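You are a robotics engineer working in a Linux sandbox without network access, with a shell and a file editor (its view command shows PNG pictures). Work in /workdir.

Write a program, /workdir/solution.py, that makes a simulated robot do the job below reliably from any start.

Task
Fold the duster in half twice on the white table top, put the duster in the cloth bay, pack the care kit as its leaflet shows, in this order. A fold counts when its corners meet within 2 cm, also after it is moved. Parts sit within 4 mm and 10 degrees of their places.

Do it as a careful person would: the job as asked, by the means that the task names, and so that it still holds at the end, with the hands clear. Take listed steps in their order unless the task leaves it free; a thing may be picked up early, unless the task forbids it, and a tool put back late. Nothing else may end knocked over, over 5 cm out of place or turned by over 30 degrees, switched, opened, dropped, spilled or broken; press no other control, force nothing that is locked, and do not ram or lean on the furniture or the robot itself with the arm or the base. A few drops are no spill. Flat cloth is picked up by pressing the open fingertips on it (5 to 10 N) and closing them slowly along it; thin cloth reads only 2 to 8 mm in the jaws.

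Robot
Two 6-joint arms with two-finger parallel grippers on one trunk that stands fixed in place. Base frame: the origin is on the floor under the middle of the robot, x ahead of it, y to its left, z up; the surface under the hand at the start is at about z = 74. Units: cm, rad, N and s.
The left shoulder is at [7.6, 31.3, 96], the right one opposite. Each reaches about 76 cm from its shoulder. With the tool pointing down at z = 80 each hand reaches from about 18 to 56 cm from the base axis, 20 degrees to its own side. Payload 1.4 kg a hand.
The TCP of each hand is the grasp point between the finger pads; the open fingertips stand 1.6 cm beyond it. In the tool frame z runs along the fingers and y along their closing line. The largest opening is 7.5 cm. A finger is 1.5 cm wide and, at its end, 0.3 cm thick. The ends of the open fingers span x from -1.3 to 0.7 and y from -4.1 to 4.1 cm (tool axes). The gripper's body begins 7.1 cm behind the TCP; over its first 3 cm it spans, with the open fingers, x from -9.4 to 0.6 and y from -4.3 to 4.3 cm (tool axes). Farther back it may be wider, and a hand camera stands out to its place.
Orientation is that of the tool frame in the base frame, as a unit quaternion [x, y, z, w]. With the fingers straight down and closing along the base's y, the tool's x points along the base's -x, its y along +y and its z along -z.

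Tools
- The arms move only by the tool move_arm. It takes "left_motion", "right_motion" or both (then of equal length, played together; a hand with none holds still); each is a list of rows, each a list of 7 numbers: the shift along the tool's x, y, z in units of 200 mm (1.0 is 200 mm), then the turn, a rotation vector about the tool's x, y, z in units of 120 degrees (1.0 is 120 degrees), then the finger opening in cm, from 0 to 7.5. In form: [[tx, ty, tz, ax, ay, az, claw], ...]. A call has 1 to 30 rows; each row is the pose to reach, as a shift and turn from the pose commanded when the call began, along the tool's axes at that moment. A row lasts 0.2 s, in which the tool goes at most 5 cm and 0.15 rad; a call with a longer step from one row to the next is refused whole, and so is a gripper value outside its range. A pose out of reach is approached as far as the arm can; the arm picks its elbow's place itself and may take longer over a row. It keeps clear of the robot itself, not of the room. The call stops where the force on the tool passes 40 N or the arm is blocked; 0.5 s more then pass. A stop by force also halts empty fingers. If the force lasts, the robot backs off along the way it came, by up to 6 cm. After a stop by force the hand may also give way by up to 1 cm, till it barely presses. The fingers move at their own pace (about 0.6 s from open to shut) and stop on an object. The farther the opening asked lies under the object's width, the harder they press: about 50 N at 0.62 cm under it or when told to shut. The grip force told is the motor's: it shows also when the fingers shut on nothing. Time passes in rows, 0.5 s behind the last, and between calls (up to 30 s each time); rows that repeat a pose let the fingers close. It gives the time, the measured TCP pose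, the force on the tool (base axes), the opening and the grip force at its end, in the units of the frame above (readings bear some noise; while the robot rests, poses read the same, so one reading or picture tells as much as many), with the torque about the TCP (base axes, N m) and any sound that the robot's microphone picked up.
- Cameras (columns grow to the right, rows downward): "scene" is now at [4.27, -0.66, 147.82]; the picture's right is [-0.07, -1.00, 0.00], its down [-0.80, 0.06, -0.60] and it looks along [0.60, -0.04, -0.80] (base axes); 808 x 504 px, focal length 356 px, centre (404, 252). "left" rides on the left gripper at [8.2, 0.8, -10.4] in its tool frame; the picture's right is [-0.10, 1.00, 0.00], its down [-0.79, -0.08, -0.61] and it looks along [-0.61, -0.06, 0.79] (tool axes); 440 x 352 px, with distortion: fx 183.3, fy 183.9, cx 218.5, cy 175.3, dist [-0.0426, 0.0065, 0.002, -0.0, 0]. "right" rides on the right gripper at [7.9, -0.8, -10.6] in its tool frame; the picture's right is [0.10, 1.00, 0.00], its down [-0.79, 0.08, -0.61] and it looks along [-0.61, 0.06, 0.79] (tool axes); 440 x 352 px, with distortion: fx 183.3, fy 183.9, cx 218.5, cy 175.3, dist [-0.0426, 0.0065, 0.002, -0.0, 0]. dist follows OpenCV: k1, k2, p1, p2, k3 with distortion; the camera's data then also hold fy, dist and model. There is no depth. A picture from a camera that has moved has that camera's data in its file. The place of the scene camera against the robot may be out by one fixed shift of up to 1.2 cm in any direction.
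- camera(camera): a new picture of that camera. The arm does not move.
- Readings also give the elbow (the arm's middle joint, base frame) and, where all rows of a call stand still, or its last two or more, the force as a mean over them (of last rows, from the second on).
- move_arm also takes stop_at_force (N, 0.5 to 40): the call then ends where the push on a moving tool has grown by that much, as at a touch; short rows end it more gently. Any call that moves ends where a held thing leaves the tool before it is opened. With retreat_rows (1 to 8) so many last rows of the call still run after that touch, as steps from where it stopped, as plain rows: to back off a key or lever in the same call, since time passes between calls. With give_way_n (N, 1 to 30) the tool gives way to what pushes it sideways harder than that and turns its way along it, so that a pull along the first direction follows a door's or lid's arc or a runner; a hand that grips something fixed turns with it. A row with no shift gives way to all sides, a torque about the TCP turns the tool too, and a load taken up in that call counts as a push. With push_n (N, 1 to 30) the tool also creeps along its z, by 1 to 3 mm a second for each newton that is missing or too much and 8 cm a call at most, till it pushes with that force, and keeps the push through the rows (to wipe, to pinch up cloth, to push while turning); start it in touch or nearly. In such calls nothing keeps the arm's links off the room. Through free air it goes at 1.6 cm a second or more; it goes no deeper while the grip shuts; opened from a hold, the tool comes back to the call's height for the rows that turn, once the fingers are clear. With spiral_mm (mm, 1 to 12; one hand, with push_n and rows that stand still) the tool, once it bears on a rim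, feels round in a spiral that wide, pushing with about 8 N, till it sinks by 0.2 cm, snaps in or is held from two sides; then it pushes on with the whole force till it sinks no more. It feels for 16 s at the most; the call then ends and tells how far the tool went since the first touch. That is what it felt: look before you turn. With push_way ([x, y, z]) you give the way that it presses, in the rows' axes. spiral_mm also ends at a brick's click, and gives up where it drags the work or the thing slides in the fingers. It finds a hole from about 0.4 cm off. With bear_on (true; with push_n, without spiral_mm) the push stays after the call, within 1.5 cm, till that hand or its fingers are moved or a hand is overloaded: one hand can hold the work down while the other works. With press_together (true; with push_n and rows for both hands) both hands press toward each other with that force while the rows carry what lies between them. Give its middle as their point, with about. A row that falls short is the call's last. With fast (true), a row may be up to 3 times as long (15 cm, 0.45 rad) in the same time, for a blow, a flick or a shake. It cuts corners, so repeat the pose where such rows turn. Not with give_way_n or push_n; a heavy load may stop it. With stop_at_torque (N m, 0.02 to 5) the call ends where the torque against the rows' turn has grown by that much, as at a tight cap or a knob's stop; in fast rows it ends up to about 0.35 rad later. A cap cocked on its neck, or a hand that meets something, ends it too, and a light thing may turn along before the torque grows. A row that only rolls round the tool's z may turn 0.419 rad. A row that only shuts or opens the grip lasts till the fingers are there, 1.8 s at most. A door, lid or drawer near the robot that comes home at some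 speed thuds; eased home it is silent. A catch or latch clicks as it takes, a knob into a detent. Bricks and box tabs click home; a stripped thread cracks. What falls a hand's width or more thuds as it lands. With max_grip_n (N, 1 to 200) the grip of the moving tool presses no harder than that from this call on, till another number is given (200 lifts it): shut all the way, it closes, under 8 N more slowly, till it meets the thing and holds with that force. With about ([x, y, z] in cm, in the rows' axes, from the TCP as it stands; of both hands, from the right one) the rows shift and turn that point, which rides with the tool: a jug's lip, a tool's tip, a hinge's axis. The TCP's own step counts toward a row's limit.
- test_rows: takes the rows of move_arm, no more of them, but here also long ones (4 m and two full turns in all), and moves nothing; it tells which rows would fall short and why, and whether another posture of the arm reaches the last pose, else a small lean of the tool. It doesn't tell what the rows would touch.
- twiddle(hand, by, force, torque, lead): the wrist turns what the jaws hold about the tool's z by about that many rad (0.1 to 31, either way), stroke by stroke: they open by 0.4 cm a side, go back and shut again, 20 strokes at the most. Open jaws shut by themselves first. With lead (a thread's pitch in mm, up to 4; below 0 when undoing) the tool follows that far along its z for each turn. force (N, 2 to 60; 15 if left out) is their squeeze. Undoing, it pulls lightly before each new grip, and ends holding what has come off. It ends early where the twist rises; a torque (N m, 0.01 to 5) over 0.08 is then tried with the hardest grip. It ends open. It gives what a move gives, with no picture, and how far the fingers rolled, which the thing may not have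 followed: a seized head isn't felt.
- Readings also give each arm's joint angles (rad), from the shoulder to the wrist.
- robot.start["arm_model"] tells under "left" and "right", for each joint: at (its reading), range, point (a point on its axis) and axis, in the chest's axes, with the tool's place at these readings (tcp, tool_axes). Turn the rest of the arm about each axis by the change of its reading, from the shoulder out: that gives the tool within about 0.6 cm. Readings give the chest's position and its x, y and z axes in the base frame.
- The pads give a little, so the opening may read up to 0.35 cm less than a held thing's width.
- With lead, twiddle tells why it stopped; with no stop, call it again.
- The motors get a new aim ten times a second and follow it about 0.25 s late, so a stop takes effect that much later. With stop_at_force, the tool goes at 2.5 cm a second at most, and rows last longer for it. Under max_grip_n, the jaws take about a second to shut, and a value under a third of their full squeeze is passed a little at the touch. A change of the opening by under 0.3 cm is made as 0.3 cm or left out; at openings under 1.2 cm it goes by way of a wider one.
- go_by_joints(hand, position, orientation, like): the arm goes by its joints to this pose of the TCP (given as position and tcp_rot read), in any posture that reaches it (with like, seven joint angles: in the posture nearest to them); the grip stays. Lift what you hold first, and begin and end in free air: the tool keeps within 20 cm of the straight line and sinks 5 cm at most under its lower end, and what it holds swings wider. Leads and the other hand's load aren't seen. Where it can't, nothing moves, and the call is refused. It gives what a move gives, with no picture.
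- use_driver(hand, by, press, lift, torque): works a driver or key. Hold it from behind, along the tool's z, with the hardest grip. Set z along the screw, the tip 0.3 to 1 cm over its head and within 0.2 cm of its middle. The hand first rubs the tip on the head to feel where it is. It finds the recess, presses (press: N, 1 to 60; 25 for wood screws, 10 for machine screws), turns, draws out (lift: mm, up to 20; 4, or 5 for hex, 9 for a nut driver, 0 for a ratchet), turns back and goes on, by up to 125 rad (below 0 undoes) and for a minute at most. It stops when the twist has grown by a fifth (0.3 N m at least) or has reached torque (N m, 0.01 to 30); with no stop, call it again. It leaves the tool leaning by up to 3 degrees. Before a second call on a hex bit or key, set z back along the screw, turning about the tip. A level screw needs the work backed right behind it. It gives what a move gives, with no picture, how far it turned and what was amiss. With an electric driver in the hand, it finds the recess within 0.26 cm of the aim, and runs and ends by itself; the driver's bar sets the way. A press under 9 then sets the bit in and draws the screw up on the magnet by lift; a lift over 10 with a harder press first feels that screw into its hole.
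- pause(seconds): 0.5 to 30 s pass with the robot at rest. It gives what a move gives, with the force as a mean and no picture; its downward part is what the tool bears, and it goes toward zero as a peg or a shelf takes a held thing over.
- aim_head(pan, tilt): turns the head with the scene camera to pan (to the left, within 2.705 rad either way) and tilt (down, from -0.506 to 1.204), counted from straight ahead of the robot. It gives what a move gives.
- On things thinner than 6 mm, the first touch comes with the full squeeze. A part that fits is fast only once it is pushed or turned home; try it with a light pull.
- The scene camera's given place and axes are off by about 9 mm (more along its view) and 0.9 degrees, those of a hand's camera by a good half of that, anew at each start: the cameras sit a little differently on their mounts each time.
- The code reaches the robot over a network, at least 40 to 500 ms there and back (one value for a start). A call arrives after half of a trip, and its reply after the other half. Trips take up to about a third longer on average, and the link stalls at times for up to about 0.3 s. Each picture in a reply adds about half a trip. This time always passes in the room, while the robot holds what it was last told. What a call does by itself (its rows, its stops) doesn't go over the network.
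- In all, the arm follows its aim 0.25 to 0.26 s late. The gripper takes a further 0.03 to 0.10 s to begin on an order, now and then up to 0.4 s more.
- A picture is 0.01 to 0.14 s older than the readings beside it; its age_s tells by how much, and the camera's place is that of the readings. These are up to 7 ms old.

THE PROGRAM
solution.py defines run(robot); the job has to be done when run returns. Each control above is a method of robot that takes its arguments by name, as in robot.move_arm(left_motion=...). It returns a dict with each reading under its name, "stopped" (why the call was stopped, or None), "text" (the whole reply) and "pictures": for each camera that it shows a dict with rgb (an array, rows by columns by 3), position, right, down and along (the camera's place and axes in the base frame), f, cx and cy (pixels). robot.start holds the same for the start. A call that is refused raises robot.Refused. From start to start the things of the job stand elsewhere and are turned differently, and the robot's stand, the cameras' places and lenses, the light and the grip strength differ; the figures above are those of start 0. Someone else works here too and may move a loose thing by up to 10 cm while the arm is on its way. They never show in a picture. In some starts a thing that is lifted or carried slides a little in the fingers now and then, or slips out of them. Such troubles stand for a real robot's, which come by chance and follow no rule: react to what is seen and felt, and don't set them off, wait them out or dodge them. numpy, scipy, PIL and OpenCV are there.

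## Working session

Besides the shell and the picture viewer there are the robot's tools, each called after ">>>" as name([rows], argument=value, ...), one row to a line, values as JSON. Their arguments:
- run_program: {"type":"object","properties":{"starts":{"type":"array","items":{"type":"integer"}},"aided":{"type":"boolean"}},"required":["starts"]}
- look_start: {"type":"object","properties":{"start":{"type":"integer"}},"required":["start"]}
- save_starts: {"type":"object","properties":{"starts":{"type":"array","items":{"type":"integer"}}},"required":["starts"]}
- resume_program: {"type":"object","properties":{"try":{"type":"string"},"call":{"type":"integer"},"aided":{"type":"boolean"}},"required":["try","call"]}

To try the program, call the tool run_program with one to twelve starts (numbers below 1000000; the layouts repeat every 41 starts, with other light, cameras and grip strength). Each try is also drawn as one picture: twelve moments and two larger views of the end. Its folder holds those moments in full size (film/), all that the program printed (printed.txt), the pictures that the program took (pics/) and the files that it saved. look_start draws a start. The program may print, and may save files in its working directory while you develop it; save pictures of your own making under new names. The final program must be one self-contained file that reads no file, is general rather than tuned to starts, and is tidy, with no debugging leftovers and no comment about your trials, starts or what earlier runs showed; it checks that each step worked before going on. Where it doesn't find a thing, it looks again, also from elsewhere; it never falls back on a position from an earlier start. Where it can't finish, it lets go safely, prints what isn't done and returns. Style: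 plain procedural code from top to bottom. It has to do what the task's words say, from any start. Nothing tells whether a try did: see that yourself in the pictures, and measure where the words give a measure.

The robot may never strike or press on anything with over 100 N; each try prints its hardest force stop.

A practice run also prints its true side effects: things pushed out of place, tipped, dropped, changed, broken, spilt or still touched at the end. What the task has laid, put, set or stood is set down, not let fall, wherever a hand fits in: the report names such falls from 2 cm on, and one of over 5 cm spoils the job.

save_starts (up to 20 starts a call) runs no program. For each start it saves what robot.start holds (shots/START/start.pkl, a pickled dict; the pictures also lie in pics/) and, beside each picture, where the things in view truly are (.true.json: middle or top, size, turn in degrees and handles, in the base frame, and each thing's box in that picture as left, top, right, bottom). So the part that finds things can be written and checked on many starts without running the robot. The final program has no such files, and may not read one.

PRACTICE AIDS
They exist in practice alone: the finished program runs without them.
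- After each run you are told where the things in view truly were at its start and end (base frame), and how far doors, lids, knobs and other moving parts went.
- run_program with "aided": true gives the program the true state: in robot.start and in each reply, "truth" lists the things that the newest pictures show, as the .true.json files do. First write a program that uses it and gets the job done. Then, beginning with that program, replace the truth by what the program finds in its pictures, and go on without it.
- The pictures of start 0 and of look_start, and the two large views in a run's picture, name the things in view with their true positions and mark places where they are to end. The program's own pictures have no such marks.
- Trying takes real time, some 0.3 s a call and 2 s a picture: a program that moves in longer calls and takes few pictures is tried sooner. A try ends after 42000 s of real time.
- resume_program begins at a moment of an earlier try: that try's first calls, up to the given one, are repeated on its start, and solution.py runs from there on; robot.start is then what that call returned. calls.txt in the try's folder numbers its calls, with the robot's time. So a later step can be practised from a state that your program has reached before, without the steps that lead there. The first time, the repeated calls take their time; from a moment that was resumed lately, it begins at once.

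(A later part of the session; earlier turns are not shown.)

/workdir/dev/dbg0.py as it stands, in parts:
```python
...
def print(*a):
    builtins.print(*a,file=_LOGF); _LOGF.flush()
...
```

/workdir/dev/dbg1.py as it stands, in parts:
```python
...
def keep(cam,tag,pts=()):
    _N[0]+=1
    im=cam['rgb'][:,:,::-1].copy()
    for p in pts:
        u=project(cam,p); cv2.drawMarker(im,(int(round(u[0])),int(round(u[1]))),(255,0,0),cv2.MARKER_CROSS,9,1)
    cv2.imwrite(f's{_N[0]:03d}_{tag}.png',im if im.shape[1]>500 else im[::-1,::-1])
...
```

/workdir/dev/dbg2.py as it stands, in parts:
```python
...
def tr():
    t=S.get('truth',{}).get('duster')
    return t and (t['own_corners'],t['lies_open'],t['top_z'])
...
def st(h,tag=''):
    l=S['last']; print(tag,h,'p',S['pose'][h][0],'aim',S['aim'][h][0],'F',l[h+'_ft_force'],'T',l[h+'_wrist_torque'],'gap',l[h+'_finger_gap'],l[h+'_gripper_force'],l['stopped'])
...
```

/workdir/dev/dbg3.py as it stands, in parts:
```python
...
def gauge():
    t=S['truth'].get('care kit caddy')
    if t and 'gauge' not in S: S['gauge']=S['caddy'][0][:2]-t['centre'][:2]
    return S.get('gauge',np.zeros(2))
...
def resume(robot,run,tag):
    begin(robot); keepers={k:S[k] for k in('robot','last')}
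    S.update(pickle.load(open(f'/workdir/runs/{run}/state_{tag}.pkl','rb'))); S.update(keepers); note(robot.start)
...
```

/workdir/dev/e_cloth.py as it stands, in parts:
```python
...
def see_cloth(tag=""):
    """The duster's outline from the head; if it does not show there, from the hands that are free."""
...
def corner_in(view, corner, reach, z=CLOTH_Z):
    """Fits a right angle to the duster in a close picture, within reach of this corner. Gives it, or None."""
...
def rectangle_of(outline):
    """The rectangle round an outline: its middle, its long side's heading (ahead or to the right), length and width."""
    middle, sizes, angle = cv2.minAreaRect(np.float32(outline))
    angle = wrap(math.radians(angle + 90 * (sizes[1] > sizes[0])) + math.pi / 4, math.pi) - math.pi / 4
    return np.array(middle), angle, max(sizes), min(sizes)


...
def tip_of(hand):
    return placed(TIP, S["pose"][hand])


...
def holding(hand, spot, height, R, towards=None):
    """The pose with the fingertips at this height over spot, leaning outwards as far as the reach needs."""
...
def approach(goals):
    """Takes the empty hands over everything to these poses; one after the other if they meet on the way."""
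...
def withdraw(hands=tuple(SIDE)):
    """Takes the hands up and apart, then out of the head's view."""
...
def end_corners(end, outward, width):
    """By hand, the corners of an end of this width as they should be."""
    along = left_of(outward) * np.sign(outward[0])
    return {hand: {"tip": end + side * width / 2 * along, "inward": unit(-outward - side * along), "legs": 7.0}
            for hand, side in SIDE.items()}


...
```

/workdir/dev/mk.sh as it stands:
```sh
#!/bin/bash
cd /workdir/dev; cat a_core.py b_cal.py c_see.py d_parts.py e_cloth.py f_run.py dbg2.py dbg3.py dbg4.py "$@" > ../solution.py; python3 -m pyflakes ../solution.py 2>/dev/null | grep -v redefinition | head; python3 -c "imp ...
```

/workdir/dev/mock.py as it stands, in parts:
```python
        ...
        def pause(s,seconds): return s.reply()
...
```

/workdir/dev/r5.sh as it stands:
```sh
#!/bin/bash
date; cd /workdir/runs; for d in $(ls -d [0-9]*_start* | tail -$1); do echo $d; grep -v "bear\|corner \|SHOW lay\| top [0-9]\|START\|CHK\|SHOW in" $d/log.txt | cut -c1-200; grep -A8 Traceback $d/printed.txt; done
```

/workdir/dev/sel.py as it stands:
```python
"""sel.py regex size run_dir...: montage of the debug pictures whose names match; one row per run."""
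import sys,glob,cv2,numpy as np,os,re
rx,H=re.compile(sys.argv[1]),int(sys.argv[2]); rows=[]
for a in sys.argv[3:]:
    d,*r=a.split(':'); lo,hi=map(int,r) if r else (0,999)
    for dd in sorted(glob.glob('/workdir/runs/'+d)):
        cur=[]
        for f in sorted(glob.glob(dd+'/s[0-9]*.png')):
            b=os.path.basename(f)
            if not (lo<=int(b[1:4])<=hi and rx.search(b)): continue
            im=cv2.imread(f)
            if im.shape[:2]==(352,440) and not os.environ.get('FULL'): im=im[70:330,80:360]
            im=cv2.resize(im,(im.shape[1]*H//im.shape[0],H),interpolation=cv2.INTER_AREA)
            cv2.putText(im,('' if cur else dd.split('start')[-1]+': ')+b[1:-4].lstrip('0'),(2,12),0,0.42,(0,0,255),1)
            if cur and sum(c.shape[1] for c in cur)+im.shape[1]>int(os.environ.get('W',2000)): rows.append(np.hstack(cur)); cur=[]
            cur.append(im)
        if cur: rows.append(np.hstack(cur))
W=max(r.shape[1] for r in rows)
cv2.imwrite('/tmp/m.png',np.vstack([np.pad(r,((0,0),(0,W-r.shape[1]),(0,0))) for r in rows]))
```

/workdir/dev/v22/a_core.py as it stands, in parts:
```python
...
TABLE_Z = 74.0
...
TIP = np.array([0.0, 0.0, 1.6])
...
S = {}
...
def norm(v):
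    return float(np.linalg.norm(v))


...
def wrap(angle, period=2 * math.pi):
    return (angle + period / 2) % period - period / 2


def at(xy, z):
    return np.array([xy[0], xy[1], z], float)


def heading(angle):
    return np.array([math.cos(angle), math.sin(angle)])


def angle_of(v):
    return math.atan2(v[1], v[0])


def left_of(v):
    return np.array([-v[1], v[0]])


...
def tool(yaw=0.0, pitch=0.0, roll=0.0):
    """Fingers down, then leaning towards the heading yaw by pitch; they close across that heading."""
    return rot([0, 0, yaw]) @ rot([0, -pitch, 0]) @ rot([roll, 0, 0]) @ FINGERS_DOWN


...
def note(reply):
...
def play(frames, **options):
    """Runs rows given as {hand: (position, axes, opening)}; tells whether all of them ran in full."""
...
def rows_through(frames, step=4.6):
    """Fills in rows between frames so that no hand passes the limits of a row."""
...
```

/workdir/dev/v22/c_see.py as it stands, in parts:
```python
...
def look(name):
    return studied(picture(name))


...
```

```bash
cd /workdir/dev; grep -h "PAT\|pat levels" ../runs/205_start{48,50}/log.txt | cut -c1-220 | head -70; grep -n "def patted" -A10 dbg*.py
```

```text
 393.8    pat levels {'right': np.float64(0.733008394555327)} [[0.0, 0.7, 0.4]]
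 457.9    pat levels {'left': np.float64(0.42077022704768297), 'right': np.float64(0.31498521781217903)} [[-0.1, 0.5, 2.6], [-0.5, 0.1, 0.3]]
 954.6    pat levels {'left': np.float64(1.0681615680055074)} [[0.7, 0.5, -0.3]]
1028.5    pat levels {'left': np.float64(0.5244216259413719), 'right': np.float64(0.33376790355566754)} [[0.2, 0.0, 1.5], [0.0, 0.2, 1.2]]
1093.9    pat levels {'left': np.float64(0.4010544162112524), 'right': np.float64(0.2620222029630952)} [[0.7, 0.0, 2.7], [-0.1, 0.4, 3.4]]
1236.0    pat levels {'left': np.float64(0.5548681772084763), 'right': np.float64(0.35926255482947056)} [[-5.9, 2.8, 1.4], [-0.1, -1.3, 0.4]]
1302.2    pat levels {'left': np.float64(0.5503033940981084), 'right': np.float64(0.3935191956256716)} [[0.3, -0.8, 2.8], [-0.3, -0.7, 2.3]]
1356.9    pat levels {'left': np.float64(0.5611789512567924), 'right': np.float64(0.5561909903767628)} [[0.2, 0.4, 1.5], [-1.0, -0.8, 0.2]]
1423.4    pat levels {'left': np.float64(0.5451084255396381), 'right': np.float64(0.3803061073157039)} [[-0.2, 0.6, 2.4], [1.1, 0.2, 1.0]]
1473.8    pat levels {'left': np.float64(0.5874611784454373), 'right': np.float64(0.49703164197457284)} [[-0.5, 0.2, 1.3], [-2.1, -0.7, 0.3]]
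1647.4    pat levels {'left': np.float64(0.5345172877801758), 'right': np.float64(0.4052158246037152)} [[-1.1, -0.3, 2.3], [-2.3, -0.4, 0.4]]
1791.3    pat levels {'left': np.float64(0.5766148418337025), 'right': np.float64(0.3857673746791903)} [[-0.7, 0.1, 0.2], [0.4, 0.7, 0.4]]
1858.4    pat levels {'left': np.float64(0.581110010873175), 'right': np.float64(0.3482968006840821)} [[-0.3, 0.8, 3.0], [-1.8, -0.6, 1.5]]
1926.1    pat levels {'left': np.float64(0.48177454191757363), 'right': np.float64(0.46009093865092154)} [[0.7, -0.5, 2.8], [0.4, 0.5, 1.4]]
1993.8    pat levels {'left': np.float64(0.5284529670016411), 'right': np.float64(0.34988854949752124)} [[-1.4, 0.3, 0.7], [-0.3, 0.3, 1.1]]
2064.6    pat levels {'left': np.float64(0.5864414957998179), 'right': np.float64(0.339917209463124)} [[0.6, -0.2, 2.1], [-0.3, -0.9, 0.8]]
2124.7    pat levels {'left': np.float64(0.48623491249068707), 'right': np.float64(0.43534454965249836)} [[1.8, -0.3, 2.3], [0.0, 1.0, -0.2]]
2184.7    pat levels {'left': np.float64(0.6035279816574501), 'right': np.float64(0.3240643336670672)} [[0.3, -0.1, 0.2], [-0.7, 0.9, 0.9]]
2256.7    pat levels {'left': np.float64(0.4764571070588346), 'right': np.float64(0.27192763229061256)} [[0.3, 0.5, 2.1], [0.7, 0.1, 2.3]]
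2311.6    pat levels {'left': np.float64(0.5249016914361135), 'right': np.float64(0.3669994252993405)} [[-1.6, 0.9, -0.3], [0.0, -0.5, 0.4]]
2366.8    pat levels {'left': np.float64(0.6325522785721915)} [[0.9, -0.5, 0.9]]
2423.3    pat levels {'left': np.float64(0.5347143559763765), 'right': np.float64(0.3297958570668129)} [[2.0, -0.6, 2.9], [-0.3, 1.1, 2.0]]
2478.7    pat levels {'left': np.float64(0.522977402354087), 'right': np.float64(0.3079045466754451)} [[0.0, -0.5, 1.7], [0.3, -0.2, 2.9]]
2538.5    pat levels {'left': np.float64(0.5134985193001), 'right': np.float64(0.5665222542622246)} [[-0.1, 0.4, 0.9], [-0.5, -0.8, -0.3]]
2593.5    pat levels {'left': np.float64(0.5510694848593118), 'right': np.float64(0.4139960676017722)} [[-1.0, 0.2, 1.9], [-0.7, -0.6, 0.1]]
2644.1    pat levels {'left': np.float64(0.523209164396718), 'right': np.float64(0.34124467655792046)} [[0.8, -0.7, 2.5], [-0.1, 0.0, 1.2]]
2715.1    pat levels {'left': np.float64(0.567685998907848), 'right': np.float64(0.33921364494922557)} [[-1.1, 0.0, 0.7], [1.8, 1.0, 2.8]]
2770.1    pat levels {'left': np.float64(0.5139690068263434), 'right': np.float64(0.3408013304225648)} [[-1.1, 0.7, 1.9], [-0.7, 0.3, 1.1]]
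2833.1    pat levels {'left': np.float64(0.5639313647758399), 'right': np.float64(0.3489486595551625)} [[-0.8, 0.4, 1.5], [-0.9, -0.1, 0.4]]
2887.0    pat levels {'left': np.float64(0.5345405648413362), 'right': np.float64(0.32514159523300634)} [[-1.2, 1.0, 1.4], [1.0, 0.3, 1.2]]
2954.2    pat levels {'left': np.float64(0.49504983643990386), 'right': np.float64(0.31323051392381274)} [[-0.4, 0.0, 2.2], [1.1, -0.6, 2.7]]
 444.2    pat levels {'left': np.float64(0.5248828313508795), 'right': np.float64(0.44742959405877514)} [[-5.7, 2.3, -0.4], [-2.1, -0.4, 0.8]]
 522.3    pat levels {'left': np.float64(0.3911631848229291), 'right': np.float64(0.3015984090872621)} [[-0.8, -0.3, 1.2], [-0.3, -0.5, 2.9]]
 913.3    pat levels {'left': np.float64(0.5471305506182347), 'right': np.float64(0.5935782109888805)} [[-0.1, 0.9, 1.2], [0.4, 0.1, 0.4]]
 991.2    pat levels {'left': np.float64(0.37104777664956146), 'right': np.float64(0.28035497856193103)} [[0.9, -0.3, 2.6], [1.1, 0.6, 2.0]]
1067.6    pat levels {'left': np.float64(0.4720726063442555), 'right': np.float64(0.3566991152321606)} [[0.3, 0.9, 0.2], [-0.3, 0.4, 0.3]]
1148.1    pat levels {'left': np.float64(0.574447407076903), 'right': np.float64(0.37815519856097524)} [[-2.5, 0.7, 2.9], [2.4, 0.5, 0.8]]
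1215.4    pat levels {'left': np.float64(0.5590868179524335), 'right': np.float64(0.4793517961638116)} [[-0.9, 0.3, 0.8], [-0.4, 0.4, -0.1]]
1293.6    pat levels {'left': np.float64(0.41317494806637), 'right': np.float64(0.30527214456807883)} [[-0.9, 0.0, 3.2], [-1.5, -0.1, 3.2]]
1801.3    pat levels {'left': np.float64(0.49179170098551594), 'right': np.float64(0.43571757646691367)} [[-0.9, 0.1, -0.3], [0.3, -0.6, 1.4]]
1867.9    pat levels {'left': np.float64(0.5237665770409308)} [[1.3, -0.2, 2.7]]
1936.0    pat levels {'left': np.float64(0.5695931134345926), 'right': np.float64(0.3994278045156534)} [[-5.8, 1.9, 1.2], [-2.2, -1.1, 0.5]]
2008.3    pat levels {'left': np.float64(0.5880323286628055)} [[0.0, -0.6, 2.0]]
2076.0    pat levels {'left': np.float64(0.5310330613567942), 'right': np.float64(0.3924594721320034)} [[-1.2, -0.1, 1.8], [-1.8, -1.4, 1.1]]
2142.6    pat levels {'left': np.float64(0.5727704180345228), 'right': np.float64(0.3730651296619385)} [[0.3, 0.6, 2.8], [-1.0, -0.7, 1.6]]
2209.5    pat levels {'left': np.float64(0.5233103859575721), 'right': np.float64(0.37088904091888253)} [[-0.3, 0.5, 1.4], [0.7, 0.2, 2.6]]
2281.5    pat levels {'left': np.float64(0.575432533753883)} [[0.3, 0.1, 3.6]]
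2380.9    pat levels {'left': np.float64(0.5392665126602196), 'right': np.float64(0.33860092636399486)} [[-1.2, 0.1, 2.3], [-0.3, 1.0, 0.2]]
2447.5    pat levels {'left': np.float64(0.5237098766909156), 'right': np.float64(0.36487760283743853)} [[-1.2, 0.0, 0.0], [-0.6, -1.3, 1.9]]
2515.3    pat levels {'left': np.float64(0.5251675105749172), 'right': np.float64(0.4306706746050111)} [[-1.0, 0.1, 1.0], [0.5, -0.7, 2.5]]
2586.7    pat levels {'left': np.float64(0.5194310074557507)} [[1.2, -0.3, 2.6]]
2659.9    pat levels {'right': np.float64(0.4169639450008731)} [[-0.1, -0.2, 1.0]]
2727.4    pat levels {'left': np.float64(0.589914530719426), 'right': np.float64(0.3992602017684277)} [[-0.2, 0.7, 1.7], [0.2, -0.5, 1.2]]
2813.6    pat levels {'left': np.float64(0.5365984839068716), 'right': np.float64(0.3712507857013918)} [[1.8, -0.8, 0.2], [-0.8, -0.2, 2.1]]
2877.8    pat levels {'left': np.float64(0.4679097069396363), 'right': np.float64(0.3639717444617361)} [[0.1, -0.8, 3.6], [0.0, -0.2, 1.0]]
2944.3    pat levels {'left': np.float64(0.5411578532927876), 'right': np.float64(0.4447318408017935)} [[-0.5, 0.1, 1.6], [-0.3, -0.2, 1.3]]
dbg4.py:49:def patted(tag, corners):
dbg4.py-50-    return
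dbg4.py-51-    for hand in corners:
dbg4.py-52-        keep(look(hand), 'pat' + tag + hand)
dbg4.py-53-        print('   pat', tag, hand, tip_of(hand) - at(corners[hand]['tip'], 74), S['last'][hand + '_ft_force'],
dbg4.py-54-              tr() and [(np.array(c) + at(gauge() - corners[hand]['tip'], -74)).round(1).tolist() for c in tr()[0] if norm(c[:2] - corners[hand]['tip']) < 9])
dbg4.py-55-
dbg4.py-56-def samples3(tag):
dbg4.py-57-    for hand in SIDE: keep(look(hand), 'sq' + tag + hand)
dbg4.py-58-    print('SQ', tag, layers(heading(0)), gap('left'), gap('right'), tip_of('left'), tip_of('right'), tr() and tr()[0][S['layers'][0]])
dbg4.py-59-
```

```bash
cd /workdir/dev; cat > x6.py <<'EOF'

def ear_state(tag, hand, corner, pic=True):
    view = look(hand)
    if pic: keep(view, tag)
    A = np.array([[*corner['inward'], 0], [*left_of(corner['inward']), 0], [0, 0, 1]])
    print('EAR', tag, hand, 'tip', (tip_of(hand) - at(corner['tip'], 74)) @ A.T, S['last'][hand + '_ft_force'],
          tr() and [((np.array(c) + at(gauge() - corner['tip'], -74.1)) @ A.T).round(1).tolist() for c in tr()[0] if norm(c[:2] - corner['tip']) < 9])

def iron(hand, corner, tests):
    yaw = wrap(angle_of(corner['inward']) + math.pi / 2, math.pi)
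    def pose(inside, height):
        p, R = holding(hand, corner['tip'] + 0.3 * corner['inward'], 3.0, tool(yaw))
        return at(corner['tip'] + inside * corner['inward'], level + height) - R @ TIP, R
    def go(stations, step):
        play(rows_through([{hand: (*pose(*s), 0.0)} for s in stations], step))
    level, S['grip'][hand] = TABLE_Z, 0.0
    approach({hand: pose(5.5, 4.0)})
    for depth, seconds in tests:
        corner = corner_in(look(hand), corner, 2.0) or corner
        ear_state('before', hand, corner)
        go([(5.5, 1.2)] + [(5.5, -0.4)] * 3, 1.0)
        level = tip_of(hand)[2]; st(hand, 'level %.2f' % level)
        go([(5.5, 1.0), (5.5, 0.8), (0.8, 0.7), (0.8, 0.7)], 0.6)
        ear_state('swept', hand, corner)
        go([(0.8, -depth)] * 4, 0.6)
        ear_state('pressed', hand, corner)
        if seconds: note(S['robot'].pause(seconds=seconds)); ear_state('held', hand, corner, False)
        go([(0.8, 1.0), (1.5, 4.0)], 1.5)
        ear_state('free%d_%d' % (depth, seconds), hand, corner, False)
        go([(5.5, 4.0)], 2.0)
    note(S['robot'].pause(seconds=10)); ear_state('later', hand, corner)

def run(robot):
    resume(robot, '205_start70', 'edge33')
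    outline = see_cloth('loop')
    middle, angle, length, width = rectangle_of(outline); ahead = heading(wrap(angle, math.pi / 2))
    far = end_corners(middle + ahead * 14.4, ahead, 28.8); near = end_corners(middle - ahead * 14.4, -ahead, 28.8)
    iron('right', far['right'], [(1, 0), (1, 15), (3, 0)])
    withdraw(); see_cloth('loop')
EOF
./mk.sh l2.py x6.py
```

```text
(no output)
```

>>> resume_program(try="205_start70", call=347, aided=true)

```text
start 70: the program ran to its end; ended at 579 s after 39 calls; force stops 0; side effects: none; picture: runs/207_start70/film.png
truly, at the start (base frame, cm): duster middle [44.6, 5.1, 76.0], its own corners [[39.4, 4.4, 74.1], [42.4, -6.0, 74.1], [38.4, 2.6, 78.0], [48.4, 17.6, 74.1]], 21% lying open; cloth bay top [44.5, -29.5, 74.4], turned -90.0 degrees; worktop oil bottle middle [39.5, 31.3, 79.6], turned 155.0 degrees; green beeswax tin middle [51.8, 22.6, 76.3], turned 132.0 degrees; touch up pot middle [43.8, 52.3, 76.9], turned 64.0 degrees; cork block middle [52.3, 42.6, 77.7], turned -66.0 degrees; brown filler stick middle [21.3, 33.2, 77.0], turned -162.0 degrees; white filler stick middle [36.5, 38.0, 77.0], turned 56.0 degrees; black filler stick middle [27.0, 10.7, 77.0], turned -75.0 degrees; yellow filler stick middle [53.6, 52.4, 77.0], turned 89.0 degrees; care kit caddy middle [38.1, -29.5, 75.7], turned -90.0 degrees
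truly, at the end (base frame, cm): duster middle [42.5, 4.4, 74.2], its own corners [[28.4, -10.0, 75.2], [28.2, 18.7, 74.9], [56.5, 18.7, 75.1], [55.7, -7.6, 75.2]], 97% lying open; white table top top [51.0, 3.0, 74.0], turned -90.0 degrees; cloth bay top [45.5, -29.5, 74.4], turned -90.0 degrees; worktop oil bottle middle [31.9, 46.9, 79.6], turned -172.0 degrees; green beeswax tin middle [45.4, 34.7, 76.3], turned 154.0 degrees; touch up pot middle [43.8, 52.3, 76.9], turned 64.0 degrees; cork block middle [52.3, 42.6, 77.7], turned -66.0 degrees; brown filler stick middle [21.3, 33.2, 77.0], turned -162.0 degrees; white filler stick middle [36.5, 38.0, 77.0], turned 56.0 degrees; black filler stick middle [42.5, 43.6, 77.0], turned 21.0 degrees; yellow filler stick middle [53.6, 52.4, 77.0], turned 89.0 degrees; care kit caddy middle [39.2, -29.5, 75.7], turned -90.0 degrees; folded shorts middle [36.0, 83.8, 76.4], turned -89.0 degrees; folded shorts middle [35.4, 82.9, 74.8], turned -91.0 degrees
```

```bash
cd /workdir/dev; ./r5.sh 1;  W=1900 python3 sel.py 'before|swept|pressed|later|loop' 300 '207*'
```

```text
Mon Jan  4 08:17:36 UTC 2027
207_start70
 511.9 EAR before right tip [4.83 0.27 5.33] [-2.7, -1.8, 0.2] [[2.4, 0.8, 1.1]]
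 514.3 level 75.05 right p [53.21 -5.22 76.55] aim [52.43 -5.41 75.12] F [-0.1, -0.1, 0.3] T [0.01, 0.05, 0.01] gap 0.0 34.6 None
 517.9 EAR swept right tip [ 0.6  -0.58  2.96] [-2.1, -1.4, -0.1] [[2.4, 0.8, 1.1]]
 520.0 EAR pressed right tip [ 0.54 -0.68  1.49] [-0.4, -0.6, -0.1] [[2.4, 0.8, 1.1]]
 521.7 EAR free1_0 right tip [ 1.13 -0.21  5.37] [-0.7, -0.4, -1.1] [[2.4, 0.8, 1.1]]
 522.9 EAR before right tip [ 5.29 -0.31  5.66] [4.1, 1.9, -0.4] [[2.5, 0.9, 1.1]]
 525.4 level 76.15 right p [53.24 -5.1  77.65] aim [52.63 -5.41 76.16] F [0.0, -0.1, 0.3] T [-0.03, 0.02, -0.03] gap 0.0 34.5 None
 529.0 EAR swept right tip [ 0.61 -0.61  4.09] [-2.5, -1.1, 0.7] [[2.5, 0.9, 1.1]]
 531.0 EAR pressed right tip [ 0.43 -0.62  2.7 ] [-0.4, 0.1, -0.1] [[2.5, 0.9, 1.1]]
 546.7 EAR held right tip [ 0.42 -0.57  2.63] [0.6, 0.3, -0.3] [[2.5, 0.9, 1.1]]
 548.5 EAR free1_15 right tip [ 1.08 -0.22  6.51] [2.0, 0.1, -1.2] [[2.5, 0.9, 1.1]]
 549.7 EAR before right tip [ 5.11 -0.33  6.91] [1.3, 0.3, 0.4] [[2.4, 0.8, 1.1]]
 552.1 level 77.17 right p [53.13 -5.18 78.67] aim [52.53 -5.41 77.26] F [-2.8, -1.6, 1.1] T [0.03, 0.07, 0.01] gap 0.0 34.1 None
 555.7 EAR swept right tip [ 0.57 -0.65  5.06] [-1.5, -0.5, 1.0] [[2.4, 0.8, 1.1]]
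 558.5 EAR pressed right tip [ 0.45 -0.7   1.64] [-0.2, 0.5, 0.4] [[2.4, 0.8, 1.1]]
 560.5 EAR free3_0 right tip [ 1.19 -0.13  7.44] [-4.3, -3.2, -0.7] [[2.4, 0.8, 1.1]]
 572.3 EAR later right tip [ 5.14 -0.35  7.7 ] [2.0, 0.2, 0.4] [[2.4, 0.8, 1.1]]
```

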